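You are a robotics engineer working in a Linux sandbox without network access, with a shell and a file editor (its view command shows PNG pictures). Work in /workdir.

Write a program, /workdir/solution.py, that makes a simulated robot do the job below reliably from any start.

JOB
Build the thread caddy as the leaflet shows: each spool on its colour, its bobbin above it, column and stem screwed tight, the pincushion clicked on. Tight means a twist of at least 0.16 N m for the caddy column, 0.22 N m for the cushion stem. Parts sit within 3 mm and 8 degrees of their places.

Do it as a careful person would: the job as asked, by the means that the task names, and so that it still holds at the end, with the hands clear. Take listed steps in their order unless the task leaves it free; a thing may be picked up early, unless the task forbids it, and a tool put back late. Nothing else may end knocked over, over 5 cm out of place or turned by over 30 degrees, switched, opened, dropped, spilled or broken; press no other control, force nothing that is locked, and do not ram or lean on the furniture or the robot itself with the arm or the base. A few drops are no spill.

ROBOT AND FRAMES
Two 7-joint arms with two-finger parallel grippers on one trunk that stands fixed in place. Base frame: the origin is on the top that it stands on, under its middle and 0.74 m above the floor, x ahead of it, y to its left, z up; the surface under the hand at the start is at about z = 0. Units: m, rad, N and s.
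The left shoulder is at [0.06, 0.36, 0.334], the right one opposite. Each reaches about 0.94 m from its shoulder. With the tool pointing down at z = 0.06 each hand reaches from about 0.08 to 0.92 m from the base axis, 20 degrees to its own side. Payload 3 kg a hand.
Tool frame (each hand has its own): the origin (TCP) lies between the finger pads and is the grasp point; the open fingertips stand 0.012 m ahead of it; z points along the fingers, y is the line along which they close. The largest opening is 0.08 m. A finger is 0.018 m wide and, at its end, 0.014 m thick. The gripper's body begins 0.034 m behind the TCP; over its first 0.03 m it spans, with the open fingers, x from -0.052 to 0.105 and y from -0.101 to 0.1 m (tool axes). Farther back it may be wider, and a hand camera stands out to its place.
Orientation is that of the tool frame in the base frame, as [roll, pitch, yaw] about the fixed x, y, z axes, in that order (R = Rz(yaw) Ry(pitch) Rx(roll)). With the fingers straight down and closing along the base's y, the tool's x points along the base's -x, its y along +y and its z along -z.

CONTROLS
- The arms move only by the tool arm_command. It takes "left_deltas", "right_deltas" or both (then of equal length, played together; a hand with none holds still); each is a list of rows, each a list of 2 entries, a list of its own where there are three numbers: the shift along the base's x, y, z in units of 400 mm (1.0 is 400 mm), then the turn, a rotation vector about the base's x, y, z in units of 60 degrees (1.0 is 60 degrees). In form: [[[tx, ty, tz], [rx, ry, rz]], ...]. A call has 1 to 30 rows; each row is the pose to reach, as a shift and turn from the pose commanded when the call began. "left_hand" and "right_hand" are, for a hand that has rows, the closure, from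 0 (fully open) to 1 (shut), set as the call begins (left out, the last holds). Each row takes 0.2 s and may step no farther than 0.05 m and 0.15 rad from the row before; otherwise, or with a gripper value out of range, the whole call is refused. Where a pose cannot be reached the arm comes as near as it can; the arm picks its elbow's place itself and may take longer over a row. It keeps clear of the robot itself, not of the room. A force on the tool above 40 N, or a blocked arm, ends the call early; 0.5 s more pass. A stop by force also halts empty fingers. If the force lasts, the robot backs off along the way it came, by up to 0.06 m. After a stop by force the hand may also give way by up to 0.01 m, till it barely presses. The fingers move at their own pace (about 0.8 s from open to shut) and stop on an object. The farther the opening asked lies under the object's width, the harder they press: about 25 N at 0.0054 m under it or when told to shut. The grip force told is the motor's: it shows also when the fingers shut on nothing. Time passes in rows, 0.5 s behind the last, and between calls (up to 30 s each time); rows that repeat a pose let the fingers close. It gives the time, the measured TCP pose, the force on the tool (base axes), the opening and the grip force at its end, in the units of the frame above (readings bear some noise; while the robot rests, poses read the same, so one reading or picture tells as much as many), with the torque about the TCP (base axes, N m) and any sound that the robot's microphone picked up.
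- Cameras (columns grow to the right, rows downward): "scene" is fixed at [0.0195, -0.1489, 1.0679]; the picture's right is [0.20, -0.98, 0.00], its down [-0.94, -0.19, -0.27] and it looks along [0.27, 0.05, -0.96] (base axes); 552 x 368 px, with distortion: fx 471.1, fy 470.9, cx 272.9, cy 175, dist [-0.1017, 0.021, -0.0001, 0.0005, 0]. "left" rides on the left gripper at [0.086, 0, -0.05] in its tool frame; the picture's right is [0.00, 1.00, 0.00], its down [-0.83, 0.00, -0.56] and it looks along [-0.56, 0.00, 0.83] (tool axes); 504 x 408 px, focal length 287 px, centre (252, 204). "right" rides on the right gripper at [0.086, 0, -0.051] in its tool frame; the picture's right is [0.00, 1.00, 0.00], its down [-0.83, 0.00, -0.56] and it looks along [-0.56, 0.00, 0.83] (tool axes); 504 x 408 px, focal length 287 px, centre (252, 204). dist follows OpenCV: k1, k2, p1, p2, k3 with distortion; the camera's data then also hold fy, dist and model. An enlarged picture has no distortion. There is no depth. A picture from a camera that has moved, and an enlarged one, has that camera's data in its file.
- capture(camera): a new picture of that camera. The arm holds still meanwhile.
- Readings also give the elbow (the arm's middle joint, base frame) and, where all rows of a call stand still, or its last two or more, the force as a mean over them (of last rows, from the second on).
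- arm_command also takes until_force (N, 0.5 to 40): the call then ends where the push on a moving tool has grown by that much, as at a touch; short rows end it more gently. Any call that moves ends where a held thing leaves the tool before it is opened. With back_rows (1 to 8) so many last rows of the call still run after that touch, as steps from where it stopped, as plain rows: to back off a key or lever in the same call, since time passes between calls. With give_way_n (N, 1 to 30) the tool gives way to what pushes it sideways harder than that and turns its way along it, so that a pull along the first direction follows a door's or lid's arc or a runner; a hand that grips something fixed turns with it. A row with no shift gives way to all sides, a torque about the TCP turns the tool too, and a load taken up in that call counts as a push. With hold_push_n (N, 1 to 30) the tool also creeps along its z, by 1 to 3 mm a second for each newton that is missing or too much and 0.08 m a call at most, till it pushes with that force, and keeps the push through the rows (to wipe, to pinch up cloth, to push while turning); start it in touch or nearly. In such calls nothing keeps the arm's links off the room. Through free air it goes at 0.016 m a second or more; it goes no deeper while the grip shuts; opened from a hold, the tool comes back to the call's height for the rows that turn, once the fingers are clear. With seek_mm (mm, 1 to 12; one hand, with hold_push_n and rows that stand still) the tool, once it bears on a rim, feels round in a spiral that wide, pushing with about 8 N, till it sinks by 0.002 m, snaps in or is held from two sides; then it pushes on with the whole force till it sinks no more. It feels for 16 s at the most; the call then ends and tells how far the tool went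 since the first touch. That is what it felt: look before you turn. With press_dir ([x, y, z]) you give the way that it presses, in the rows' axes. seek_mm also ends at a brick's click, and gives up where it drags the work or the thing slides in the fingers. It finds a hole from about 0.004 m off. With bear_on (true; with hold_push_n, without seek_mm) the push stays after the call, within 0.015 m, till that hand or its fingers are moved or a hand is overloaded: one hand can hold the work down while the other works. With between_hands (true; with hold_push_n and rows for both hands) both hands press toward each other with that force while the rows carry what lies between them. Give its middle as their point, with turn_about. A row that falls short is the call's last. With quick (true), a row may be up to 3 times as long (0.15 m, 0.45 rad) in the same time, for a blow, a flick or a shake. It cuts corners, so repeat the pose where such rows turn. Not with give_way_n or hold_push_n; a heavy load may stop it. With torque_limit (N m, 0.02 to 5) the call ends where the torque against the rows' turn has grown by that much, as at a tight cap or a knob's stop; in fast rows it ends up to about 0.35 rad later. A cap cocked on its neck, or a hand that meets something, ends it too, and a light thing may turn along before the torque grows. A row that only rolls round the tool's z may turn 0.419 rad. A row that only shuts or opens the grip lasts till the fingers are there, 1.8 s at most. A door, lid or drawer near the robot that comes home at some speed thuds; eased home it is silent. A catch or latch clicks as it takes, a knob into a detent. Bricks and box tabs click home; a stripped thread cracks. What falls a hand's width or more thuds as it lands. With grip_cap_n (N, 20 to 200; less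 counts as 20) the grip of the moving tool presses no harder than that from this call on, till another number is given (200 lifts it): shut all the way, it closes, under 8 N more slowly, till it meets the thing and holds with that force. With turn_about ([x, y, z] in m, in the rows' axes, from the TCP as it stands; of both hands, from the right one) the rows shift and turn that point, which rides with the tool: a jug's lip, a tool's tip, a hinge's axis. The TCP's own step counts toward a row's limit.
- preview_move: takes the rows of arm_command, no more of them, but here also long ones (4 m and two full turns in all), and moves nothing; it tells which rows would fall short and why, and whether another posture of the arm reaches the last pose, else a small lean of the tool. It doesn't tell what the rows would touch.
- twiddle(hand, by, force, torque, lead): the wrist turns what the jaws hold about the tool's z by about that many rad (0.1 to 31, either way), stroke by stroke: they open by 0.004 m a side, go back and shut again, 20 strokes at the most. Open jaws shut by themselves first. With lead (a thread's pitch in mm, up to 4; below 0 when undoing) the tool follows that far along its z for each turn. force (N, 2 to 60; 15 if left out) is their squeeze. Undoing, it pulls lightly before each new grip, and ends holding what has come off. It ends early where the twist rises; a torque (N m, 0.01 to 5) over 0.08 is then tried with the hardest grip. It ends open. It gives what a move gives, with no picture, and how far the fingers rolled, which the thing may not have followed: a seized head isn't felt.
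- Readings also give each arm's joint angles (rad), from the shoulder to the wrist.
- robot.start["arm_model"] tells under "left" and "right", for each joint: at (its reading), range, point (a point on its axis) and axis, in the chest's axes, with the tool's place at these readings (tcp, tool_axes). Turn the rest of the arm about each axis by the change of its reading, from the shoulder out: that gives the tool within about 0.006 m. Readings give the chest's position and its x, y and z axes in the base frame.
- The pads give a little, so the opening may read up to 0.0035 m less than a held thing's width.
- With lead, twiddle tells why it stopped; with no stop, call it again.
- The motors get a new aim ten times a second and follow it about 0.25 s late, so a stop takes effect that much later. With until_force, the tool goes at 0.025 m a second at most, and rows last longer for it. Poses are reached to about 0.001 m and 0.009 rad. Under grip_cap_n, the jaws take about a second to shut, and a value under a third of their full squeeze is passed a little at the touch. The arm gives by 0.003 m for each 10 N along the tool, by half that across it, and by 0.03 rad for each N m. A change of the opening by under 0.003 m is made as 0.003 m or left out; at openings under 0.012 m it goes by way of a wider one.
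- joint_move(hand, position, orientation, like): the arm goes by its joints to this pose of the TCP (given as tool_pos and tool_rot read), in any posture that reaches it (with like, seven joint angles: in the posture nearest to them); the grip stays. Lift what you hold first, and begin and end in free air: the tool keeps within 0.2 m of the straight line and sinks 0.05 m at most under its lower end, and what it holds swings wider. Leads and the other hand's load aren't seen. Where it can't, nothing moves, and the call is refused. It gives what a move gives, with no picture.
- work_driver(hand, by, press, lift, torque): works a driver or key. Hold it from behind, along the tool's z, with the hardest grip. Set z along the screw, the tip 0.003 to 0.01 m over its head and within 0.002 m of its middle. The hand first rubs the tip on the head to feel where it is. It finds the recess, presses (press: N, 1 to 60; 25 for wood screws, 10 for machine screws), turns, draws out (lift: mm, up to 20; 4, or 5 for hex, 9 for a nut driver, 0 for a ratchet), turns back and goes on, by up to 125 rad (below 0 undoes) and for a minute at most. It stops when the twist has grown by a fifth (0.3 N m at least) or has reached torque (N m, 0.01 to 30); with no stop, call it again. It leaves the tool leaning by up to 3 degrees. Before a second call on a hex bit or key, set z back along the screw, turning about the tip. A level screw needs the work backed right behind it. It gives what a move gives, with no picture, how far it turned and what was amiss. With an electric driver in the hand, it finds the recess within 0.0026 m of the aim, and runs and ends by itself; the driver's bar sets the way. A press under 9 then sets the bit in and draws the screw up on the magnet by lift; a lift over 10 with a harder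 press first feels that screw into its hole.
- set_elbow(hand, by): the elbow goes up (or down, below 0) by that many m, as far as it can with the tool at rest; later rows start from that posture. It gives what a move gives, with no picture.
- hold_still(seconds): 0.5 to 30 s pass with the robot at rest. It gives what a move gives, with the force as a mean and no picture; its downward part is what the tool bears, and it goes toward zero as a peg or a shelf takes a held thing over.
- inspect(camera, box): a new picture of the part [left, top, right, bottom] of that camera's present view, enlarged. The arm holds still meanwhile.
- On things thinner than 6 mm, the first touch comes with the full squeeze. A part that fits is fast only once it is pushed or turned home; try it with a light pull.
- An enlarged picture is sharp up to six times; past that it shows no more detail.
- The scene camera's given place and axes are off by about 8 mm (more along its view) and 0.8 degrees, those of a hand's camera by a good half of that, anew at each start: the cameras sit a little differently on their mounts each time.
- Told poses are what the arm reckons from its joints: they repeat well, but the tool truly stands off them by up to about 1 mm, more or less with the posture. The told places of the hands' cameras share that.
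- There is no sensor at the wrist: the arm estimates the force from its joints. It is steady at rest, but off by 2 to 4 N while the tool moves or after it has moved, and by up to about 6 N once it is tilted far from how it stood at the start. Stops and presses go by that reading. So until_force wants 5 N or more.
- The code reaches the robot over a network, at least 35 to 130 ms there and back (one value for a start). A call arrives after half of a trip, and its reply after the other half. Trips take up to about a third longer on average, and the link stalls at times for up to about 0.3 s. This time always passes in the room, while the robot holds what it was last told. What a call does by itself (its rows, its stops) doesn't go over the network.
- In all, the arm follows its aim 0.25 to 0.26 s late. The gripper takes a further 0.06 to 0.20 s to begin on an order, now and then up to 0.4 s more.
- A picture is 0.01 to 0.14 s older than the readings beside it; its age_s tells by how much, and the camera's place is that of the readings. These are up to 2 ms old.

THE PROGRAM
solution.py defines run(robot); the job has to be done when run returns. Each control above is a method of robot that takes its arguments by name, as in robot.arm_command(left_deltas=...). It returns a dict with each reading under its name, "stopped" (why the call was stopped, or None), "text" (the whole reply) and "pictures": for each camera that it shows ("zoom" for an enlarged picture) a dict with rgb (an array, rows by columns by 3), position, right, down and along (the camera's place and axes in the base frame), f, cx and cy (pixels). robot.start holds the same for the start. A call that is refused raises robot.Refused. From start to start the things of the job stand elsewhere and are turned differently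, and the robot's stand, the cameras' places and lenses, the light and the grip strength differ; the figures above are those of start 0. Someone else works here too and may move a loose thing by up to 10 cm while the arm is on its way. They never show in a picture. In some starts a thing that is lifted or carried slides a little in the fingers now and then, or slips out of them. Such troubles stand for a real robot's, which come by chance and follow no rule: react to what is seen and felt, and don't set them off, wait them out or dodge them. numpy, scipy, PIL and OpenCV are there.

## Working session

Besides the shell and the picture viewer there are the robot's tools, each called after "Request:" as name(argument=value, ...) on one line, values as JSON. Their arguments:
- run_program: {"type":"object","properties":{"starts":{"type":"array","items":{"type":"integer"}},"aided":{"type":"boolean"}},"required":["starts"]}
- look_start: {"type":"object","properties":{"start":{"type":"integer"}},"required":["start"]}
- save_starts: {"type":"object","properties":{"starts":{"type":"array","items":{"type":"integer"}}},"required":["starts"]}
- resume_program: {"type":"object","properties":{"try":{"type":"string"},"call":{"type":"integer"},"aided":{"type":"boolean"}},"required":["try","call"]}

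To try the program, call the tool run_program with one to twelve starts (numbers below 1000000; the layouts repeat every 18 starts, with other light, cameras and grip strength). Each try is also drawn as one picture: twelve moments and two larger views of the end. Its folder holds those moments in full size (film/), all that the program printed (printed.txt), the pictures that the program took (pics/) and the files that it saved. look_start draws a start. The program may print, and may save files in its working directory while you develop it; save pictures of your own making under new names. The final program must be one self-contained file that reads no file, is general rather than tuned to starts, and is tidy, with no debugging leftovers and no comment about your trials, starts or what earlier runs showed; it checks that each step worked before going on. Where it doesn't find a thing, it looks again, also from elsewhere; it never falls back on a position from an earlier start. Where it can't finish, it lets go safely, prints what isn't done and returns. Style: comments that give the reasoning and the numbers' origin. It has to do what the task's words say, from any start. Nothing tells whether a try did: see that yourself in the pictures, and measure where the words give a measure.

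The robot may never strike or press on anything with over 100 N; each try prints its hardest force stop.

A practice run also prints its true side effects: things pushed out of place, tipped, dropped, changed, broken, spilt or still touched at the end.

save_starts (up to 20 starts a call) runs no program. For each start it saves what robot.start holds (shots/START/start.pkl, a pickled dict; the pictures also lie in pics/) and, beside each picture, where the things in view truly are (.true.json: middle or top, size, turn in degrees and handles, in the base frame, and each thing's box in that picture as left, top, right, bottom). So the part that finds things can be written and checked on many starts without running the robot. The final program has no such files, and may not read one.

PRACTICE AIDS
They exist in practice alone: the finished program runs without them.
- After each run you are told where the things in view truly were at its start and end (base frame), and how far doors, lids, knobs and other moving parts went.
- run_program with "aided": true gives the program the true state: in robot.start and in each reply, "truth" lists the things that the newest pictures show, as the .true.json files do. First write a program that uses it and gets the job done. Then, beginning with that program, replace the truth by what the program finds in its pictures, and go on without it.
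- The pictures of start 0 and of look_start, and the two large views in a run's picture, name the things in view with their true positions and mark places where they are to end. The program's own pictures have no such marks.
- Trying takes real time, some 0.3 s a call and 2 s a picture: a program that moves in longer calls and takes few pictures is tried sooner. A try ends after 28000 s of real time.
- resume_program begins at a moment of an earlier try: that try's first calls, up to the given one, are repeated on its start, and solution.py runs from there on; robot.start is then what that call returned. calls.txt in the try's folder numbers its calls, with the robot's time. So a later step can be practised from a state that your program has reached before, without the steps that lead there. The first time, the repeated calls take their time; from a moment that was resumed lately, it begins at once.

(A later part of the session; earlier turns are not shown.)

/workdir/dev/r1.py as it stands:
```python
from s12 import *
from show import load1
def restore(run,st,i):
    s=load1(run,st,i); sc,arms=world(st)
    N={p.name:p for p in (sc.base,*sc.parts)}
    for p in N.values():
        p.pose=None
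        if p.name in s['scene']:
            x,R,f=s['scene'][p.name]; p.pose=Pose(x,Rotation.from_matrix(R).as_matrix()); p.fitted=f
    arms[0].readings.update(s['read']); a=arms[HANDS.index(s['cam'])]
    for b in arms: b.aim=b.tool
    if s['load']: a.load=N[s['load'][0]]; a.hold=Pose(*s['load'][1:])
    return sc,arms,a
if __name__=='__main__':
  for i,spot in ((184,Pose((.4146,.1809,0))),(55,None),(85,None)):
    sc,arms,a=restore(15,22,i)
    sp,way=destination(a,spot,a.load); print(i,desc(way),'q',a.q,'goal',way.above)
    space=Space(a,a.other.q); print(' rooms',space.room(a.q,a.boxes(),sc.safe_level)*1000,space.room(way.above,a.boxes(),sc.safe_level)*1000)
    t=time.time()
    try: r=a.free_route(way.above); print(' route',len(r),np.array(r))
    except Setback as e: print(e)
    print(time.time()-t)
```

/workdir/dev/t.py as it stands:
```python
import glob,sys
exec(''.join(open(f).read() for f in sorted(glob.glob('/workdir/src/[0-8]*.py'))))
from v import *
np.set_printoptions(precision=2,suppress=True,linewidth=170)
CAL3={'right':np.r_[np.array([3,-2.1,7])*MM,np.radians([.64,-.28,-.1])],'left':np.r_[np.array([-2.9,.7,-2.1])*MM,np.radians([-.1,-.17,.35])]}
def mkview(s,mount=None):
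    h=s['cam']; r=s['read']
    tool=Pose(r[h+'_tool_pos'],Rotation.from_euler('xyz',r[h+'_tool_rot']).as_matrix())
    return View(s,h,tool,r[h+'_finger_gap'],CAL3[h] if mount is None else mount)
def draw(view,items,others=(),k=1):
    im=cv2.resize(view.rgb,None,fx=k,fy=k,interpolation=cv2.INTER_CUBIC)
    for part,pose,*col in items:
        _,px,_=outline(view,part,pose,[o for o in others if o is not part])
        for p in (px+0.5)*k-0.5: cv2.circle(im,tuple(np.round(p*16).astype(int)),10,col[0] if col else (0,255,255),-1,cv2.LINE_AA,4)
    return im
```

View /workdir/tmp/a.png

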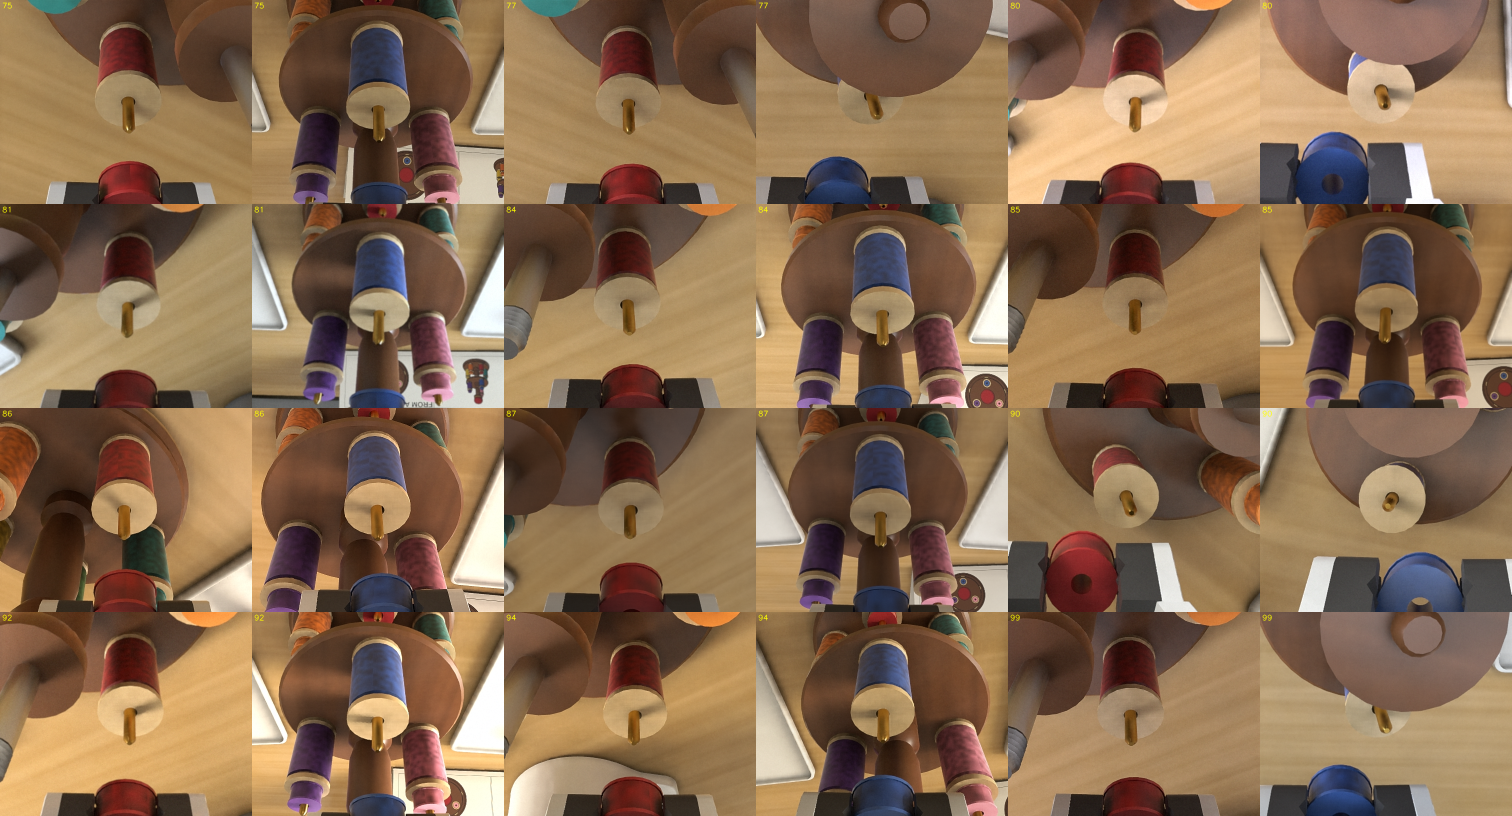

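```bash
cd /workdir/dev; cat c1.py c2.py; cat trace.py; grep -n "====" ../runs/037_start92/log.txt | head -40; cat ../runs/037_start92/printed.txt
```

```text
# supports and tints of all candidates in the recorded surveys
from r1 import *
RUNS=[(int(d.split('/')[-1][:3]),int(d.split('start')[1])) for r in ('017','021','024','025','027','029','036') for d in sorted(glob.glob(f'../runs/{r}_start*'))]
def setup(run,st):
    D=pickle.load(open(f'../runs/{run:03d}_start{st}/state.pkl','rb'))
    S=[load1(run,st,i) for i in range(8)]; sc=Scene(FakeRobot(st).start)
    V=[mkview(s,np.zeros(6)) for s in S]
    for v in V: v.set_mount(D['mounts'][HANDS.index(v.hand)])
    sc.base.pose=Pose(*D['parts']['base'][:2]); sc.find_surroundings(V); return sc,V,D
if __name__=='__main__':
  out={}
  for run,st in RUNS[int(sys.argv[1])::2]:
    try: sc,V,D=setup(run,st)
    except Exception as e: print(run,st,repr(e)); continue
    for p in sc.parts:
        if not p.colour: p.pose=Pose(*D['parts'][p.name][:2])
    for kind in('spool','bobbin'):
        wanted=[p for p in sc.parts if p.kind==kind]
        found=find(V,wanted[0],standing(wanted[0]),sc.things(),11,sc.in_the_open)
        tw=[wanted[0].at(p) for s,p in found]
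        tints=[thread_tint(V,t,t.pose,[o for o in sc.things()+tw[:8] if o is not t]) for t in tw]
        U=unlike(tints,list(TINTS)); out[run,st,kind]=[(s,p.p,t) for (s,p),t in zip(found,tints)]
        print(run,st,kind,' '.join('%s:%.2f/%.2f'%(list(TINTS)[u.argmin()][:2],s,np.sqrt(u.min())) for (s,p),u in zip(found,U)),flush=True)
        for p in wanted: p.pose=Pose(*D['parts'][p.name][:2])
  pickle.dump(out,open(f'../tmp/tints{sys.argv[1]}.pkl','wb'))
from c1 import *
rows=[]
for run,st in RUNS:
    if run==21: continue
    D=pickle.load(open(f'../runs/{run:03d}_start{st}/state.pkl','rb'))
    V=[mkview(load1(run,st,i),np.zeros(6)) for i in range(8)]
    for v in V: v.set_mount(D['mounts'][HANDS.index(v.hand)])
    row=[np.zeros((40,70,3),np.uint8)]; cv2.putText(row[0],f'{run}/{st}',(2,25),0,.55,(255,255,0),1)
    for kind,h,want in(('bobbin',.008,.1),('spool',.028,.55)):
        for c in TINTS:
            p=D['parts'][f'{c} {kind}'][0]+h*Z
            v=min((v for v in V if v.shows(p[None])[0]),key=lambda v:abs(np.arccos(unit(v.eye-p)[2])-want))
            n=int((.034 if kind=='bobbin' else .055)/v.pixel_size(p)); row.append(cv2.resize(cv2.getRectSubPix(v.rgb,(n,n),tuple(map(float,v.project(p)))),(40,40)))
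    rows.append(np.hstack(row))
rows+=[rows[0]*0]*(len(rows)%2); n=len(rows)//2
cv2.imwrite('../tmp/a.png',np.hstack([np.vstack(rows[:n]),np.vstack(rows[n:])])[...,::-1])


# ======== dev tracing
import pickle,time,functools,traceback
np.set_printoptions(precision=2,suppress=True,linewidth=200)
T0=time.time(); LOG=open('log.txt','w'); NSHOT=[0]; NCALL=[0]
def log(*a): print(*a,file=LOG,flush=True)
def P(p): return f"[{p.p[0]*1000:.1f} {p.p[1]*1000:.1f} {p.p[2]*1000:.1f} | ax {np.degrees(p.R[0,2]):.1f} {np.degrees(p.R[1,2]):.1f} | yaw {np.degrees(bearing(p.R[:,0])):.1f}]" if p else 'None'
def H(p): return f"[{p.p[0]*1000:.2f} {p.p[1]*1000:.2f} {p.p[2]*1000:.2f} | sw {np.degrees(np.arctan2(p.R[0,2],-p.R[2,2])):.1f} side {np.degrees(np.arcsin(p.R[1,2])):.1f}]"
_call=Arm.call
def call(self,control,**a):
    NCALL[0]+=1
    try: r=_call(self,control,**a)
    except Exception as e: log('  REFUSED',NCALL[0],control,e); raise
    if control=='preview_move':
        if 'short' in r['text']: log('  PREVIEW',r['text'])
    elif control not in('capture','inspect'):
        o={k:v for k,v in a.items() if not k.endswith('deltas') and k not in('hand','position','orientation','like','press_dir')}
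        dq=np.abs(self.q-a['like']).max() if 'like' in a else 0
        log(f"  c{NCALL[0]} t{r.get('time',0):.0f} {self.hand[0]} {control[:5]} {o or ''} -> {self.tool.p*1000} gap {self.gap*1000:.1f} F{self.read('ft_force')} g{self.read('grasp_force'):.0f}",f'dq {dq:.2f}' if dq>.15 else '',(r['stopped'] or '')[:150])
        rest=' '.join(l for l in r['text'].split('\n') if not l.startswith(('left_','right_','chest','time','left joints','right joints','stopped')) and 'head pan' not in l and 'so far' not in l)
        if rest.strip(): log('     TEXT',rest[:300])
    return r
Arm.call=call
_look=Arm.look
def look(self,points=None):
    v=_look(self,points)
    pic=dict(rgb=v.rgb,f=v.f,cx=v.centre[0]+.5,cy=v.centre[1]+.5,position=v.told.p,right=v.told.R[:,0],down=v.told.R[:,1],along=v.told.R[:,2])
    sc=self.scene
    pic.update(cam=self.hand,tag='full' if points is None else 'zoom',read={k:x for k,x in self.readings.items() if k.startswith(('left_','right_'))},mount=self.mount,truth=self.readings.get('truth'),
       scene={p.name:(p.pose.p,p.pose.R,p.fitted) for p in sc.things()},load=self.load and (self.load.name,self.hold.p,self.hold.R))
    pickle.dump(pic,open('shot%03d.pkl'%NSHOT[0],'wb')); log(f'  shot {NSHOT[0]} f {v.f:.0f}'); v.n=NSHOT[0]; NSHOT[0]+=1
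    return v
Arm.look=look
def dump_state(job,name='state.pkl'):
    sc=job.scene
    pickle.dump(dict(mounts=[a.mount for a in job.arms],parts={p.name:(p.pose.p,p.pose.R,p.fitted) for p in sc.things()},trays=[(t.pose.p,t.pose.R) for t in sc.trays],fixed=sc.fixed),open(name,'wb'))
def part_named(job,n): return next(p for p in job.scene.parts if p.name==n)
def wrapped(f,name,after,before=None):
    def g(*a,**k):
        if before: before(*a,**k)
        t=time.process_time()
        try: r=f(*a,**k)
        except Setback as e:
            if not getattr(e,'seen',0): log('  SETBACK in',name,':',e,f'(last agreement {LAST[0]:.2f})'); e.seen=1
            raise
        g.dt=time.process_time()-t
        try: after and after(r,*a,**k)
        except Exception as e: log('trace error',name,repr(e))
        return r
    return g
def traced(cls,name,after=None,before=None):
    if cls is None: globals()[name]=wrapped(globals()[name],name,after,before)
    else: setattr(cls,name,wrapped(getattr(cls,name),name,after,before))
def desc(w): 
    return f"{w.arm.hand[0]} {w.cost:.2f} hd {np.degrees(bearing(-w.tool.R[:,0])):4.0f} p {np.arcsin(-w.tool.R[2,0]):.2f} d{w.drop*1000:.0f}"
LAST=[0]
_agreement=agreement
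def agreement(*a,**k): LAST[0]=_agreement(*a,**k); return LAST[0]
traced(None,'locate',lambda r,arm,part,reach: log(f'  LOCATE {LAST[0]:.2f}',part.name,P(part.pose)))
traced(None,'measure_hold',lambda r,arm: log(f'  HOLD {LAST[0]:.2f}',H(arm.hold)))
traced(None,'measure_anchor',lambda r,arm,part: log(f'  ANCHOR {LAST[0]:.2f}',P(part.anchor.pose)))
MEAS=[None]
traced(None,'measure',lambda r,*a,**k: MEAS.__setitem__(0,r))
traced(None,'check_seat',lambda r,arm,part: log(f'  SEAT {LAST[0]:.2f}',(MEAS[0].p-part.home.p)*1000,P(part.pose)))
traced(None,'plan',lambda r,arms,part: log('  PLAN',part.name,r and (r.part.name,desc(r.take),desc(r.put),P(r.spot)),f'{plan.dt:.1f}s'))
traced(None,'destination',lambda r,*a: log('  DEST',P(r[0]),desc(r[1])))
traced(None,'lookout',lambda r,arm,start,*a: norm(r.p-start.p)>0 and log('  LOOKOUT',(r.p-start.p)*1000))
traced(Arm,'feel',lambda r,*a: log(f'  FEEL left {r*1000:.1f}'))
traced(Job,'fit',None,lambda job,part: (log('==== ',part.name),log(f'  wall {time.time()-T0:.0f} cpu {time.process_time():.0f}')))
traced(Job,'advance')
traced(None,'recognise',lambda r,v,part,h,o: log('  RECOGNISE',part.kind,h(part.middle)*1000,f'lean {np.degrees(h.lean):.0f} ->',r and (r(part.middle)*1000,f'lean {np.degrees(r.lean):.0f} brg {np.degrees(bearing(r.axis)):.0f}','%.2f'%agreement(v,part,r,o)),f'last {LAST[0]:.2f} {recognise.dt:.1f}s'))
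traced(None,'look_at_pin',lambda r,arm,part: r is None and log(f'  NOT ON PIN {LAST[0]:.2f}'))
def _stock(r,job,*a):
    for p in job.scene.things():
        if not p.fitted or p.keyed: log('    ',p.name,P(p.pose))
    log('  MISSING',[p.name for p in job.missing])
traced(Job,'survey',lambda r,job: (dump_state(job),log('MOUNTS',[a.mount*1000 for a in job.arms]),_stock(r,job)))
traced(Job,'recover',_stock,lambda job,w: log('  RECOVER'))


class Proxy:
    def __init__(s,robot,start): s._r=robot; s.start=start
    def __getattr__(s,k): return getattr(s._r,k)
def resumed(robot,st,state):
    job=Job(Proxy(robot,pickle.load(open(f'/workdir/shots/{st}/start.pkl','rb'))))
    job.arms[0].readings.update(robot.start); D=pickle.load(open(state,'rb')); sc=job.scene
    for a,m in zip(job.arms,D['mounts']): a.mount=m; a.aim=a.tool
    for p in (sc.base,*sc.parts):
        if p.name in D['parts']: x,R,p.fitted=D['parts'][p.name]; p.pose=Pose(x,R)
    sc.trays=[Part('tray').at(Pose(*x)) for x in D['trays']]; sc.fixed=D['fixed']; sc.table=sc.base.pose
    return job
1:====  column
122:====  teal spool
170:====  green spool
212:====  yellow spool
256:====  orange spool
737:====  red spool
781:====  teal bobbin
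828:====  green bobbin
873:====  yellow bobbin
947:====  orange bobbin
987:====  red bobbin
1059:====  tier
1109:====  stem
1154:====  pink spool
1208:====  purple spool
1255:====  blue spool
1306:====  pink bobbin
1401:====  purple bobbin
1450:====  blue bobbin
1493:====  cushion
orange spool: the right arm was stopped: stopped in row 4 (right hand): the held thing left the tool; the commanded pose is now the measured one
orange spool: the orange spool has been moved
orange spool: the orange spool does not find its pin
yellow bobbin: the left arm would fall short
pink bobbin: the pink bobbin is not where it was
The caddy is built.
```

```bash
cd /workdir/src; cat 80_job.py
```

```text
# ---------------------------------------------------------------- handling

# Where a part misses its pin, it is tried this far to each side: bore and chamfer forgive 1.7 mm.
PECKS = [0 * Z, 0 * Z, *(1.5 * MM * toward(a) for a in np.radians([0, 180, 90, 270]))]


def withdraw(way):
    arm = way.arm
    arm.move(Pose(at_height(arm.aim.p, max(arm.aim.p[2], arm.chain.pose(way.above).p[2])), arm.aim.R))


def grip(part, way):
    arm = way.arm
    arm.other.park()
    part.pose = planned = way.tool * way.hold
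    arm.set_gap(opening(part, way.hold))
    with arm.attempt(way.tool):
        arm.travel(way.above)
        locate(arm, part, 0.010)
        if part.apart(part.pose, planned) > 6 * MM:
            raise Setback(f"the {part.name} has been moved")
        tool = part.pose * way.hold.inverse()
        arm.check_way(arm.line(tool))
        # A second look from just above it is sharper, and shows whether it is still there.
        near = (part.pose(part.skin)[:, 2].max() + 0.025 - tool.p[2]) * Z
        arm.descend(tool.shifted(near))
        locate(arm, part, 0.003)
        tool = part.pose * way.hold.inverse()
        arm.settle(tool.shifted(near - 0.008 * Z))
        arm.descend(tool)
        arm.set_gap(0)
        arm.load, arm.hold, arm.heard, part.pose = part, arm.tool.inverse() * part.pose, "", None
        arm.check_grip()


def let_go(arm, part, place):
    arm.set_gap(opening(part, arm.hold))
    arm.load, part.pose = None, place


def destination(arm, spot, wanted):
    """Where the load goes (None for its place) and by which approach. If it can't
    get where it was meant to go as it is held now, it is set down for a new grip."""
    first, arms = [spot] if spot or arm.load is wanted else [], [arm, arm.other]
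    for spot in first + free_spots(arms, arm.load)[:25] + beds(arms, arm.load):
        if way := way_to_put(arm, arm.load, arm.hold, spot, 2 * WORST):
            return spot, way
    raise Setback(f"there is no way to put the {arm.load.name} anywhere")


def deliver(arm, spot, wanted):
    """Carries the load over its destination and puts it there, planning anew whenever it has slid."""
    part = arm.load
    arm.other.park()
    measure_hold(arm)
    for _ in range(6):
        spot, way = destination(arm, spot, wanted)
        with arm.attempt(way.tool):
            arm.travel(way.above)
        measure_hold(arm)
        if as_planned(way) and (set_down(way, spot) if spot else put_on(way)):
            return withdraw(way)
    raise Setback(f"the {part.name} keeps sliding in the fingers")


def as_planned(way):
    return way.arm.load.apart(way.arm.hold, way.hold) < 3 * MM


def set_down(way, spot):
    arm = way.arm
    spot = Pose(spot.p, (way.tool * way.hold).R)
    tool = tool_for(arm, spot).shifted(way.drop * Z)
    with arm.attempt(way.tool):
        arm.check_way(arm.line(tool))
    arm.descend(tool.shifted(0.012 * Z))
    if arm.feel(tool.shifted(-0.5 * MM * Z), 3 * MM) > 4 * MM:
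        raise Setback(f"the spot for the {arm.load.name} is not free")
    let_go(arm, arm.load, spot)
    return True


def put_on(way):
    """Brings the load onto the tip of its pin and then home. Tells False if it slid before that."""
    arm, part = way.arm, way.arm.load
    # It is tried this far past the tip, and has missed if it doesn't get half of its free way. That way
    # is only 3 mm for the stem and 4 to 5 mm for column and cushion: then a thread or the catch stops them.
    depth = 6 * MM if part.kind in FASTENED else 8 * MM
    missed = 4.5 * MM if part.kind == "stem" else 3.9 * MM
    for peck in PECKS:
        over = tool_for(arm, part.home).shifted((part.pin + LOOK_RISE) * Z)
        pose = lookout(arm, over, part.home(circle(5 * MM, part.pin, 8)), arm.scene.near(part.home.p, part.anchor))
        with arm.attempt(way.tool):
            arm.check_way(arm.line(pose))
        arm.move(pose)
        measure_hold(arm)
        if not as_planned(way):
            return False
        measure_anchor(arm, part)
        tool = tool_for(arm, part.home).shifted(peck)
        if norm((tool.p - arm.aim.p)[:2]) > 5 * MM:
            arm.move(Pose(at_height(tool.p, arm.aim.p[2]), tool.R))
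        with arm.attempt(way.tool):
            arm.check_way(arm.line(tool.shifted(way.drop * Z)))
        arm.settle(tool.shifted((part.pin + 3 * MM) * Z))
        if arm.feel(tool.shifted((part.pin - depth) * Z), 1.5 * MM) < missed:
            if part.kind in SCREWS and not in_line(arm.hold):
                let_go(arm, part, Pose((arm.tool * arm.hold).p))  # it stands on its stud, to be gripped anew
            else:
                seat(arm, tool.shifted(way.drop * Z))
            return True
        arm.move(tool.shifted((part.pin + LOOK_RISE) * Z))
    arm.shunned.append(way.tool)
    deliver(arm, None, None)  # it may not sit in the fingers as it seems to, so it is set down for a new grip
    raise Setback(f"the {part.name} does not find its pin")


def seat(arm, tool):
    """Takes a load that is on its pin the rest of the way, toward this tool pose, and lets it go.
    Unless it was felt or heard to go all the way home, a look has to show that."""
    part = arm.load
    try:
        if part.kind in FASTENED:
            part.fitted = screw(arm) if part.kind in SCREWS else click(arm)
        else:
            # Slowly, and not quite onto its seat, so that it doesn't knock. It slides the rest once it is let go.
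            arm.feel(tool.shifted(MM * Z), 3 * MM)
    finally:
        let_go(arm, part, part.home)  # in any case, or the hand might lift the whole caddy by it
    arm.move(arm.aim.shifted(max(0.04, part.pin) * Z))
    if not part.fitted:
        check_seat(arm, part)


def screw(arm):
    """Screws the load tight, and tells whether that took all the turns of its thread.
    Both threads are M8, with a pitch of 1.25 mm, and are tight after 25 rad."""
    def twiddle(by, torque, force):
        reply = arm.call("twiddle", hand=arm.hand, by=by, force=force, torque=torque, lead=1.25)
        arm.aim = arm.tool
        rolled.append(reply.get("fingers rolled", 0))
        return "rose to the torque" in (reply["stopped"] or "")

    part, rolled = arm.load, []
    arm.press(6)
    # The twist builds up over the last 50 degrees. One more stroke takes up the rest of them; else
    # the stem would later turn the column on, and the tier with it. The slim column needs the
    # hardest grip for that, and may slip even so. On the stem that grip would turn the whole caddy.
    tight, firm = SCREWS[part.kind], 60 if part.kind == "column" else 20
    if not any(twiddle(30, tight, 20) and (twiddle(1, 0.32, firm) or twiddle(6, tight, firm)) for _ in range(4)):
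        raise Setback(f"the {part.name} does not get tight")
    return 24 < sum(rolled) < 28


def click(arm):
    """Presses ever harder until the catch is heard, then eases off so that the arm won't spring down."""
    def clicked(force):
        arm.press(force)
        return "snap" in arm.heard or "click" in arm.heard

    done = any(clicked(force) for force in (12, 18, 24, 30, 30))
    arm.press(4)
    if not done:
        raise Setback("the cushion does not click on")
    return True


# ---------------------------------------------------------------- the job

# Places of the TCP, heading and pitch from which the cameras see the whole table
# from two sides, well above the leaflet.
STATIONS = {"left": (((0.40, 0.45, 0.36), 0, -0.45), ((0.40, 0.12, 0.36), 0, -0.45),
                     ((0.42, 0.00, 0.37), np.pi, -0.15), ((0.42, 0.40, 0.37), np.pi, -0.15)),
            "right": (((0.40, -0.30, 0.36), 0, -0.45), ((0.40, 0.00, 0.36), 0, -0.45),
                      ((0.42, 0.20, 0.37), np.pi, -0.15), ((0.42, -0.25, 0.37), np.pi, -0.15))}


class Job:
    def __init__(self, robot):
        readings = dict(robot.start)
        self.scene = Scene(robot.start)
        self.arms = left, right = [Arm(robot, hand, readings, self.scene) for hand in HANDS]
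        left.other, right.other = right, left
        self.troubled = False  # whether things may no longer be as they were last seen

    @property
    def holder(self):
        return next((arm for arm in self.arms if arm.load), None)

    @property
    def missing(self):
        return [p for p in self.scene.parts if p.pose is None and all(arm.load is not p for arm in self.arms)]

    def visit(self, arm, posture):
        """Takes the arm to the posture, if there is one, and tells whether it got there. The other arm makes way."""
        if posture is None:
            return False
        arm.other.park()
        try:
            with arm.attempt(arm.chain.pose(posture)):
                arm.travel(posture)
        except Detour:
            return False
        return True

    def overview(self, arm):
        views = []
        for place, heading, pitch in STATIONS[arm.hand]:
            postures = arm.chain.postures(Pose(place, hand_axes(heading, pitch)))
            if self.visit(arm, postures[arm.chain.strain(postures).argmin()]):
                views.append(arm.look())
        return views or [arm.look()]

    def survey(self):
        """The first look at the table, which also calibrates the hands' cameras on the base."""
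        scene, base = self.scene, self.scene.base
        for arm in self.arms:
            arm.rise()
        views = {arm: self.overview(arm) for arm in self.arms}
        everything = sum(views.values(), [])
        scene.find_caddy(everything)
        for arm in self.arms:
            arm.mount, base.pose = calibrate(views[arm], base)
        scene.find_surroundings(everything)
        # Near views from four sides tell a shift of the camera from a turn of it.
        for arm in reversed(self.arms):
            for heading in np.radians([180, 90, 0, -90]):
                if self.visit(arm, viewpoint(arm, base.pose([0.04 * Z]), 0.24, heading + np.radians([0, -30, 30]))):
                    views[arm].append(arm.look(base.pose(base.skin)))
            arm.mount, base.pose = calibrate(views[arm], base)
        scene.find_parts(everything)
        self.search(everything)

    def close_up(self, points, others):
        """Brings a camera close to the points, in clear view of them, and gives its arm; or None."""
        arms = sorted(self.arms, key=lambda arm: (arm.load is not None, norm(arm.tool.p - points[0])))
        for distance, arm in itertools.product((0.2, 0.24, 0.3, 0.38), arms):
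            if self.visit(arm, viewpoint(arm, points, distance, HEADINGS[::3], others)):
                return arm
        return None

    def follow_hunches(self, views, kind, tried):
        """From afar a fallen part shows too few edges to be sure of, so each likely place is looked at closely."""
        scene, wanted = self.scene, [p for p in self.missing if p.kind == kind]
        for hunch in scene.hunches(views, wanted) if wanted else ():
            part, middle, others = wanted[0], hunch(wanted[0].middle), scene.near(hunch.p)
            if any(part.apart(hunch, pose) < 6 * MM for pose in tried) or any(o.covers(middle) for o in others):
                continue
            tried.append(hunch)
            if arm := self.close_up(middle + circle(0.008, 0, 4), others):
                view = arm.look(surroundings(part, hunch))
                if pose := recognise(view, part, hunch, others + arm.carried):
                    scene.assign([view, *views], wanted, [pose])
            if not (wanted := [p for p in self.missing if p.kind == kind]):
                break

    def search(self, views):
        """Finds the missing parts by these views, or else from more places, near the base first."""
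        targets = [np.array([[x, y, 0]]) for x in (0.1, 0.3, 0.5) for y in np.arange(-0.6, 0.61, 0.2)]
        targets.sort(key=lambda target: norm(target[0] - self.scene.base.pose.p))
        tried = {kind: [] for kind in LARGE_FIRST}
        for batch in (targets[:7], targets[7:14], targets[14:], []):
            for kind in LARGE_FIRST:
                self.follow_hunches(views, kind, tried[kind])
            if not self.missing:
                return
            views = []
            for target in sorted(batch, key=lambda target: -target[0, 1]):
                arm = self.arms[0 if target[0, 1] > 0.1 else 1]
                if self.visit(arm, viewpoint(arm, target, 0.3, HEADINGS[::4])):
                    views.append(arm.look())

    def recover(self, wanted):
        """After a setback nothing is taken for granted: not the grip, nor any loose thing's place."""
        self.arms[0].call("hold_still", seconds=1.0)
        for arm in self.arms:
            with suppress(Setback):
                arm.check_grip()
        if wanted in self.missing:
            wanted.pose = wanted.home  # it may have slid down its pin, so the hands keep clear until that is known
        for arm in self.arms:
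            arm.rise()
        views = sum((self.overview(arm) for arm in self.arms), [])
        self.scene.check(views)
        # From afar, a bare dot can pass for a part on its pin.
        if wanted.on_pin and (arm := self.close_up(top_of(wanted), self.scene.near(wanted.home.p, wanted))):
            measure_anchor(arm, wanted)
            wanted.pose = look_at_pin(arm, wanted)
        self.search(views)

    def advance(self, part):
        """One transfer toward fitting the part."""
        if self.holder:
            return deliver(self.holder, None, part)
        if part.pose is None:
            raise Setback(f"the {part.name} is not to be found")
        if part.on_pin:
            return self.complete(part)
        transfer = plan(self.arms, part)
        if transfer is None:
            raise Setback(f"no grip reaches the {part.name}")
        grip(transfer.part, transfer.take)
        withdraw(transfer.take)
        deliver(transfer.take.arm, transfer.spot, part)

    def complete(self, part):
        """Finishes a part that was left on its pin. It isn't lifted, for it may have taken hold."""
        if part.kind not in FASTENED and part.apart(part.pose, part.home) < 2.5 * MM:
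            part.pose, part.fitted = Pose(part.home.p, part.pose.R), True
            return
        ways = ways_to_take(self.arms, part, TILTS[:1] if part.kind in SCREWS else TILTS)
        if not ways:
            raise Setback(f"no grip reaches the {part.name}")
        arm = ways[0].arm
        grip(part, ways[0])
        seat(arm, arm.aim.shifted((part.home.p - (arm.tool * arm.hold).p)[2] * Z))
        withdraw(ways[0])

    def fit(self, part):
        """Tells whether the part got to its place. A hard one takes up to five transfers and
        as many detours; the other rounds are spare, unless they keep ending in the same way."""
        reasons = []
        for _ in range(20):
            try:
                if not self.scene.table:
                    self.survey()
                elif self.troubled:
                    self.recover(part)
                self.troubled = False
                self.advance(part)
            except Detour as detour:
                print(f"{part.name}: {detour}")
            except (Setback, ValueError) as setback:  # the latter if a picture leaves a fit without a solution
                print(f"{part.name}: {setback}")
                self.troubled = True
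                reasons.append(str(setback))
            if part.fitted or (len(reasons) >= 5 and len(set(reasons[-5:])) == 1):
                break
        return part.fitted

    def finish(self):
        """Sets down whatever is still held and takes the hands out of the way, in up to three tries each."""
        for arm in self.arms * 3:
            try:
                if arm.load:
                    deliver(arm, None, None)
                arm.park()
            except Setback as setback:
                print(f"{arm.hand} arm: {setback}")


def run(robot):
    job = Job(robot)
    for part in job.scene.parts:
        if not job.fit(part):
            break
    job.finish()
    undone = [part.name for part in job.scene.parts if not part.fitted]
    print("Not done: " + ", ".join(undone) if undone else "The caddy is built.")
```

```bash
cd /workdir/dev; sed -n 256,737p ../runs/037_start92/log.txt | grep -v "^  shot\|^     [a-z]" | cut -c1-170 | grep -n "PLAN\|DEST\|HOLD\|FEEL\|SETBACK\|ANCHOR\|LOCATE\|RECOG\|SEAT" 
```

```text
3:  PLAN orange spool ('orange spool', 'r 0.24 hd  -30 p 0.00 d0', 'r 0.83 hd -128 p 0.00 d0', 'None') 0.3s
7:  LOCATE 0.81 orange spool [438.9 204.0 4.0 | ax 0.0 0.0 | yaw 1.4]
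9:  FEEL left 0.2
10:  LOCATE 0.83 orange spool [438.8 204.4 4.4 | ax 0.0 0.0 | yaw 1.4]
13:  FEEL left -0.7
16:  SETBACK in advance : the right arm was stopped: stopped in row 4 (right hand): the held thing left the tool; the commanded pose is now the measured one (last agreement 
40:  ANCHOR 0.77 [315.0 20.4 0.1 | ax 0.0 0.0 | yaw 3.4]
44:  RECOGNISE spool [360.38 251.04  29.  ] lean 0 -> None last 0.15 1.3s
46:  RECOGNISE spool [466.77 201.28  18.5 ] lean 90 -> None last 0.01 2.6s
48:  RECOGNISE spool [313.15 298.86  29.  ] lean 0 -> None last 0.13 1.3s
50:  RECOGNISE spool [314.09 207.66  29.  ] lean 0 -> None last 0.20 1.7s
52:  RECOGNISE spool [458.93 242.2   18.5 ] lean 90 -> (array([460.83, 241.25,  19.53]), 'lean 90 brg 67', '0.82') last 0.82 2.4s
54:  PLAN orange spool ('orange spool', 'r 4.97 hd  -23 p 0.00 d0', 'r 0.26 hd   90 p -0.00 d0', '[587.4 -97.4 14.5 | ax 57.3 0.0 | yaw 0.0]') 3.2s
58:  LOCATE 0.67 orange spool [470.2 264.9 18.9 | ax -22.2 -52.8 | yaw 67.2]
60:  FEEL left 0.3
61:  LOCATE 0.74 orange spool [469.7 265.1 19.0 | ax -21.9 -53.0 | yaw 67.6]
64:  FEEL left 1.2
67:  HOLD 0.75 [-0.17 25.31 5.63 | sw -123.1 side -89.9]
68:  DEST [587.4 -97.4 14.5 | ax 57.3 0.0 | yaw 0.0] r 0.25 hd   90 p 0.00 d0
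73:  HOLD 0.69 [0.14 25.01 5.32 | sw -109.1 side -89.9]
75:  FEEL left -0.0
77:  FEEL left 1.6
80:  PLAN orange spool ('orange spool', 'r 1.63 hd   -0 p -0.70 d0', 'r 2.91 hd   87 p 0.87 d0', 'None') 8.1s
86:  LOCATE 0.67 orange spool [587.4 -108.4 14.8 | ax 57.3 -0.3 | yaw -90.3]
87:  SETBACK in advance : the orange spool has been moved (last agreement 0.67)
112:  RECOGNISE spool [359.94 251.92  29.  ] lean 0 -> None last 0.14 1.3s
114:  RECOGNISE spool [311.74 296.46  29.  ] lean 0 -> None last 0.21 1.5s
116:  RECOGNISE spool [442.47 246.46  18.5 ] lean 90 -> None last 0.14 2.3s
118:  RECOGNISE spool [316.25 205.51  29.  ] lean 0 -> None last 0.20 1.7s
121:  RECOGNISE spool [ 344.54 -217.84   18.5 ] lean 90 -> None last 0.15 2.7s
143:  RECOGNISE spool [434.24 257.1   18.5 ] lean 90 -> None last 0.22 2.1s
146:  RECOGNISE spool [441.81 255.91  29.  ] lean 0 -> None last 0.18 1.5s
151:  RECOGNISE spool [ 462.37 -170.82   29.  ] lean 0 -> None last 0.19 1.3s
171:  RECOGNISE spool [ 341.02 -237.97   29.  ] lean 0 -> None last 0.18 1.4s
173:  RECOGNISE spool [ 488.13 -118.72   18.5 ] lean 90 -> None last 0.30 2.6s
175:  RECOGNISE spool [ 496.27 -169.81   18.5 ] lean 90 -> None last 0.07 2.6s
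177:  RECOGNISE spool [ 621.88 -101.06   14.5 ] lean 90 -> (array([ 612.42, -108.34,   15.16]), 'lean 90 brg 180', '0.68') last 0.68 2.1s
179:  PLAN orange spool ('orange spool', 'r 1.05 hd  180 p 0.60 d0', 'r 3.04 hd  -81 p -0.97 d0', 'None') 8.3s
184:  LOCATE 0.83 orange spool [587.2 -108.3 14.9 | ax 57.3 -0.4 | yaw -88.3]
186:  FEEL left 0.1
187:  LOCATE 0.75 orange spool [586.8 -108.7 14.4 | ax 57.3 -0.1 | yaw -88.0]
193:  FEEL left -0.4
196:  HOLD 0.66 [-35.55 -0.10 27.90 | sw 55.7 side 0.1]
197:  DEST None r 3.02 hd  -81 p -0.97 d0
203:  HOLD 0.96 [-31.84 0.44 30.58 | sw 51.1 side 0.2]
204:  DEST None r 2.85 hd  -81 p -0.89 d0
206:  HOLD 0.98 [-31.92 0.59 30.04 | sw 51.5 side 0.1]
209:  HOLD 0.95 [-32.17 0.20 30.16 | sw 51.5 side 0.0]
210:  ANCHOR 0.77 [315.1 21.3 0.3 | ax 0.0 0.0 | yaw 3.4]
214:  FEEL left 9.7
218:  HOLD 0.94 [-31.98 0.55 30.51 | sw 51.1 side 0.1]
219:  ANCHOR 0.76 [315.3 21.4 0.2 | ax 0.0 0.0 | yaw 3.5]
223:  FEEL left 9.7
227:  HOLD 0.95 [-32.50 0.17 30.30 | sw 51.5 side 0.0]
228:  ANCHOR 0.77 [315.1 21.5 0.1 | ax 0.0 0.0 | yaw 3.4]
232:  FEEL left 9.3
236:  HOLD 0.95 [-31.88 0.33 30.31 | sw 51.5 side -0.0]
237:  ANCHOR 0.77 [315.1 21.4 0.4 | ax 0.0 0.0 | yaw 3.4]
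242:  FEEL left 9.6
246:  HOLD 0.96 [-32.21 0.68 30.11 | sw 51.5 side -0.1]
247:  ANCHOR 0.78 [315.1 21.4 0.4 | ax 0.0 0.0 | yaw 3.5]
252:  FEEL left 9.3
256:  HOLD 0.91 [-31.90 0.00 30.44 | sw 50.9 side -0.1]
257:  ANCHOR 0.77 [315.2 21.5 0.3 | ax 0.0 0.0 | yaw 3.5]
264:  FEEL left 9.7
266:  HOLD 0.98 [-31.85 0.22 30.17 | sw 51.4 side -0.0]
267:  DEST [422.3 73.1 0.0 | ax 0.0 0.0 | yaw 0.0] r 2.12 hd   96 p -0.90 d0
273:  HOLD 0.80 [-36.31 -0.13 26.83 | sw 56.9 side 0.3]
274:  DEST [422.3 73.1 0.0 | ax 0.0 0.0 | yaw 0.0] r 2.57 hd   96 p -0.99 d0
276:  HOLD 0.82 [-36.01 -0.14 26.92 | sw 57.0 side 0.4]
278:  FEEL left 0.3
280:  FEEL left 1.4
283:  SETBACK in advance : the orange spool does not find its pin (last agreement 0.82)
306:  RECOGNISE tier [ 444.28 -224.34   17.  ] lean 0 -> (array([ 445.21, -224.89,   16.66]), 'lean 0 brg 0', '0.85') last 0.85 4.0s
308:  PLAN orange spool ('orange spool', 'r 0.41 hd -130 p 0.00 d0', 'r 0.82 hd -136 p 0.00 d0', 'None') 0.2s
311:  LOCATE 0.87 orange spool [423.3 73.6 0.3 | ax -0.0 -0.0 | yaw -90.0]
313:  FEEL left 0.1
314:  LOCATE 0.88 orange spool [423.7 74.0 0.4 | ax -0.0 -0.0 | yaw -90.0]
317:  FEEL left -0.1
320:  HOLD 0.77 [0.07 -0.23 45.02 | sw -0.5 side 0.4]
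321:  DEST None r 0.87 hd -136 p 0.01 d0
325:  HOLD 0.77 [-0.32 -0.32 45.19 | sw -0.4 side 0.5]
327:  HOLD 0.77 [-0.33 -0.35 45.30 | sw -0.5 side 0.6]
328:  ANCHOR 0.78 [314.8 20.8 -0.4 | ax 0.0 0.0 | yaw 3.4]
331:  FEEL left 0.5
333:  FEEL left 0.0
338:  SEAT 0.77 [-0.18 -0.16  0.54] [301.5 -30.5 21.6 | ax 0.0 0.0 | yaw 3.4]
```

```bash
cd /workdir/src; cat 75_look.py
```

```text
# ---------------------------------------------------------------- close looks

FINE = 0.4 * MM  # half the width of an edge in an enlarged picture
# Agreement from close by: a part that is there has 0.6 to 0.95, a chance likeness
# up to 0.3, and a fit that has locked on some of the wrong edges up to 0.67.
CHANCE, SEEN, SURE = 0.3, 0.45, 0.69


def measure_level(view, part, expected, reach, spread, others):
    """Where a part is that can only have slid and turned on its support."""
    turning = part.keyed or expected.lies
    angles = np.arange(-0.26, 0.27, 0.02) if turning else [0]
    guesses = [expected.nudged(np.r_[0, 0, 0, 0, 0, angle]) for angle in angles]
    return measure(view, part, expected, guesses, lattice(reach, FINE * X, FINE * Y),
                   [reach, reach, spread, 0, 0, 0.2 * turning], others)


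def recognise(view, part, hunch, others):
    """The pose of a lost part near the hunch, or None. It may be propped on a tray's rim or a neighbour."""
    level = measure_level(view, part, hunch, 8 * MM, 2 * MM, others)
    middle, floor = level(part.middle), hunch(part.skin)[:, 2].min()
    tilted = [Pose(middle, spin(toward(a), tilt) @ level.R) * Pose(-part.middle)
              for a in HEADINGS[::3] for tilt in (0.07, 0.14, 0.21, 0.3, 0.4)]
    propped = measure(view, part, level, [resting(part, pose, floor) for pose in tilted],
                      lattice(5 * MM, FINE * X, FINE * Y), [5 * MM] * 3 + [0.2] * 3, others)
    score, pose = max((agreement(view, part, level, others), level),
                      (agreement(view, part, propped, others) - 0.08, propped), key=lambda option: option[0])
    return pose if score > FOUND else None


def surroundings(part, pose):
    """Points that frame the part with 12 mm to spare."""
    return pose(part.skin + 0.012 * unit(part.skin - part.middle))


def locate(arm, part, reach):
    """Measures a loose part from where the hand stands. Unless its shape and colour are seen, it counts as lost."""
    view, expected = arm.look(surroundings(part, part.pose)), part.pose
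    others = arm.scene.near(expected.p, part)
    part.pose = measure_level(view, part, expected, reach, 0.5 * MM, others)
    foreign = part.colour and unlike(thread_tint([view], arm.scene.whites, part, others), part.colour) > 5 ** 2
    if foreign or agreement(view, part, part.pose, others) < SEEN:
        part.pose = None
        raise Setback(f"the {part.name} is not where it was")


def measure_hold(arm):
    """How the load sits in the fingers. It can only have slid or swung in the pads' plane;
    a wide search follows if a narrow one leaves doubt."""
    arm.check_grip()
    part, tool, expected = arm.load, arm.tool, arm.tool * arm.hold
    view = arm.look(np.vstack([expected(part.skin), tool(circle(0.02, 0.01))]))
    spread = [3 * MM, 3 * MM if part.keyed else MM, 3 * MM, 0.005, 0.1, 0.1 if part.keyed else 0.005]
    closing, sight = tool.R[:, 1], unit(expected(part.middle) - view.eye)
    sideways = (fit([view], part, expected, spread, axes=tool.R).p - expected.p) @ closing * closing
    for reach, swing in ((0.005, 0.2), (min(0.014, part.length / 2), 0.8)):
        guesses = [tool * Pose(0 * Z, spin(Y, angle)) * arm.hold for angle in np.arange(-swing, swing, 0.02)]
        shifts = sideways + lattice(reach, FINE * np.cross(sight, closing), 1.5 * MM * sight)
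        pose = measure(view, part, expected, guesses, shifts, spread, axes=tool.R)
        if (score := agreement(view, part, pose)) > SURE:
            break
    # Dark wood over dark wood shows few edges, but those are enough to tell that it sits as before.
    if score < (CHANCE if part.apart(pose, expected) < 2.5 * MM else SEEN):
        raise Setback(f"the {part.name} is not seen in the fingers")
    arm.hold = tool.inverse() * pose


def tool_for(arm, place):
    """The tool pose that brings the load to the place; only a keyed part takes its turn about its own axis too."""
    now = arm.tool * arm.hold
    axes = place.R if arm.load.keyed else shortest_turn(now.axis, place.axis) @ now.R
    return Pose(place.p, axes) * arm.hold.inverse()


def lookout(arm, start, points, others):
    """The free tool pose nearest to start from which neither the others nor the load hide the points."""
    space = Space(arm)
    shifts = [r * toward(a) + h * Z for r in np.arange(0, 0.11, 0.02) for a in HEADINGS[::3] for h in (0, 0.025, 0.05)]
    for pose in (start.shifted(shift) for shift in sorted(shifts, key=norm)):
        load = [arm.load.at(pose * arm.hold)] if arm.load else []
        if arm.view_from(pose).shows(points, others + load).all():
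            q = arm.chain.follow(arm.q, pose)
            if q is not None and np.all(space.room(q, arm.boxes()) > (6 * MM, 0)):
                return pose
    return start


def measure_anchor(arm, part):
    """Measures the piece of the caddy that the part goes on, round the part's pin. The
    whole assembly can't be mistaken, but its parts have play; so the piece alone has the last word."""
    scene, anchor = arm.scene, part.anchor
    width = 0.035 + part.radius * part.on_pin  # wide enough to see past the part
    view = arm.look(part.home(np.vstack([circle(width, h) for h in (part.pin - 0.04, part.pin + 0.005)])))
    disc = scene.top_disc
    whole = scene.assembly(disc)
    others = [p for p in scene.near(anchor.pose.p) if not (p.fitted and p.rests_on(disc))] + arm.carried
    for reach in (0.004, 0.012):
        # Its true height is known, but the arm's reckoning of it may be off by some 0.7 mm.
        pose = measure_level(view, whole, disc.pose.shifted(-scene.base.pose.p[2] * Z), reach, 0.7 * MM, others)
        if (score := agreement(view, whole, pose, others)) > SURE:
            break
    if score < SEEN:
        raise Setback(f"the {disc.name} is not where it was")
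    scene.move_caddy(disc, pose)
    others = scene.near(anchor.pose.p, anchor) + arm.carried
    spread = [0.5 * MM, 0.5 * MM, 0.3 * MM, 0, 0, 0.01 * anchor.keyed]
    scene.move_caddy(anchor, fit([view], anchor, anchor.pose, spread, others, window=0.6 * MM))


def top_of(part):
    return part.home(circle(min(part.radius, 0.01), part.length, 8))


def look_at_pin(arm, part):
    """How the part sits on its pin, or None if it isn't there."""
    home, others = part.home, arm.scene.near(part.home.p, part)
    view = arm.look(surroundings(part, home))
    shifts = lattice(1.3 * MM, FINE * X, FINE * Y)[:, None] + lattice(6 * MM, FINE * Z)
    pose = measure(view, part, home, [home], shifts.reshape(-1, 3),
                   [0.6 * MM, 0.6 * MM, 5 * MM, 0, 0, 0.1 * part.keyed], others)
    return pose if agreement(view, part, pose, others) > SEEN else None


def check_seat(arm, part):
    """Looks whether the part has come to sit on its place; if so, it counts as fitted."""
    arm.move(lookout(arm, arm.aim, top_of(part), arm.scene.near(part.home.p, part)))
    if part.kind in FASTENED:  # the work on it may have pushed the caddy along
        measure_anchor(arm, part)
    part.pose = look_at_pin(arm, part)
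    if part.pose is None or norm(part.pose.p - part.home.p) > 2.5 * MM:
        raise Setback(f"the {part.name} does not sit on its place")
    part.pose, part.fitted = Pose(part.home.p, part.pose.R), True
```

```bash
cd /workdir/dev; sed -n 448,535p ../runs/037_start92/log.txt | grep "shot\|HOLD" | cut -c1-170 | paste - - | head -20; cat g20.py; cat g21.py; cat show.py
```

```text
  shot 82 f 287	  shot 83 f 287
  shot 84 f 287	  shot 85 f 287
  shot 86 f 1722	  shot 87 f 1012
  shot 88 f 1004	  shot 89 f 287
  shot 90 f 287	  shot 91 f 287
  shot 92 f 287	  shot 93 f 287
  shot 94 f 287	  shot 95 f 945
  shot 96 f 960	  shot 97 f 1121
  shot 98 f 1130	  shot 99 f 734
  shot 100 f 556	
from g16 import *
kind=sys.argv[1]; lim=float(sys.argv[2])
C=chains(kind,('022','023','027','029','030','031','032','033','035','036'))
print(len(C),np.histogram([view_angle(c[2],Part(kind)) for c in C],np.arange(0,121,5))[0])
for k,cur,first,name in C:
    ang=view_angle(first,Part(kind))
    if ang>lim: continue
    for bore in (0,3):
        SHAPES[kind][0].bore=bore*MM
        h=first; line=''
        for i in cur:
            a=FA(load1(*k,i),kind); a.hold=h
            try: measure_hold(a); h=a.hold; d=a.load.apart(h,first)*1000; line+=' %.1f/%.1fdeg(%.2f)'%(d,np.degrees(rotvec(h.R@first.R.T)[1]),agreement(a.v,a.load,a.tool*h))
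            except Setback: line+=' lost'
        print(k,cur[0],name,'%.0f'%ang,'bore',bore,line,flush=True)
from g16 import *
E={'spool':[],'bobbin':[]}
for d in sorted(glob.glob('/workdir/runs/036_start*'))[int(sys.argv[1])::2]:
    L=open(d+'/log.txt').read().split('\n'); k=(36,int(d.split('start')[1]))
    for i,l in enumerate(L):
        if (m:=re.match(r'  LOCATE \S+ (\w+ (spool|bobbin))',l)):
            s=load1(*k,int(re.search(r'shot (\d+)',L[i-1]).group(1))); v=view_of(s); ps=parts_of(s)
            part=next(p for p in ps if p.name==m.group(1)); others=[p for p in ps if p is not part and norm(p.pose.p-part.pose.p)<.15]
            ang=np.degrees(np.arccos(abs(unit(part.pose.local(v.eye)-part.middle)[2])))
            if ang>(30 if part.kind=='bobbin' else 9): continue
            r=[]
            for bore in (0,3):
                SHAPES[part.kind][0].bore=bore*MM
                p=measure_level(v,part,part.pose,.01,.5*MM,others); r.append((p.p,agreement(v,part,p,others)))
            E[part.kind].append((ang,norm(r[0][0]-r[1][0])*1000,r[0][1],r[1][1]))
for kind,e in E.items():
    e=np.array(e)
    if len(e): print(kind,len(e),'shift',np.quantile(e[:,1],[.5,.9,1]).round(2),'agree old',np.quantile(e[:,2],[0,.5]).round(2),'new',np.quantile(e[:,3],[0,.5]).round(2))
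from t import *
# python3 show.py RUN START idx,idx,.. [cols] [scale] : pictures with the program's beliefs drawn in
def parts_of(s):
    out=[]
    for n,(p,R,f) in s['scene'].items():
        w=n.split(); out.append(Part(w[-1],w[0] if len(w)>1 else None).at(Pose(p,R)))
    return out
def view_of(s): return mkview(s,s['mount'])
def load1(run,st,i): return pickle.load(open(glob.glob(f'/workdir/runs/{int(run):03d}_start{st}')[0]+'/shot%03d.pkl'%i,'rb'))
if __name__=='__main__':
    ims=[]; idx=eval(sys.argv[3]); 
    for i in idx:
        s=load1(sys.argv[1],sys.argv[2],i); v=view_of(s); ps=parts_of(s)
        items=[(p,p.pose) for p in ps]
        if s['load']:
            w=s['load'][0].split(); L=Part(w[-1]).at(v.tool*Pose(*s['load'][1:])); items.append((L,L.pose,(255,0,255))); ps.append(L)
        ims.append(v.rgb if len(sys.argv)>6 else draw(v,items,ps))
    grid(ims,int(sys.argv[4]) if len(sys.argv)>4 else 3,scale=float(sys.argv[5]) if len(sys.argv)>5 else 1,labels=list(idx))
```

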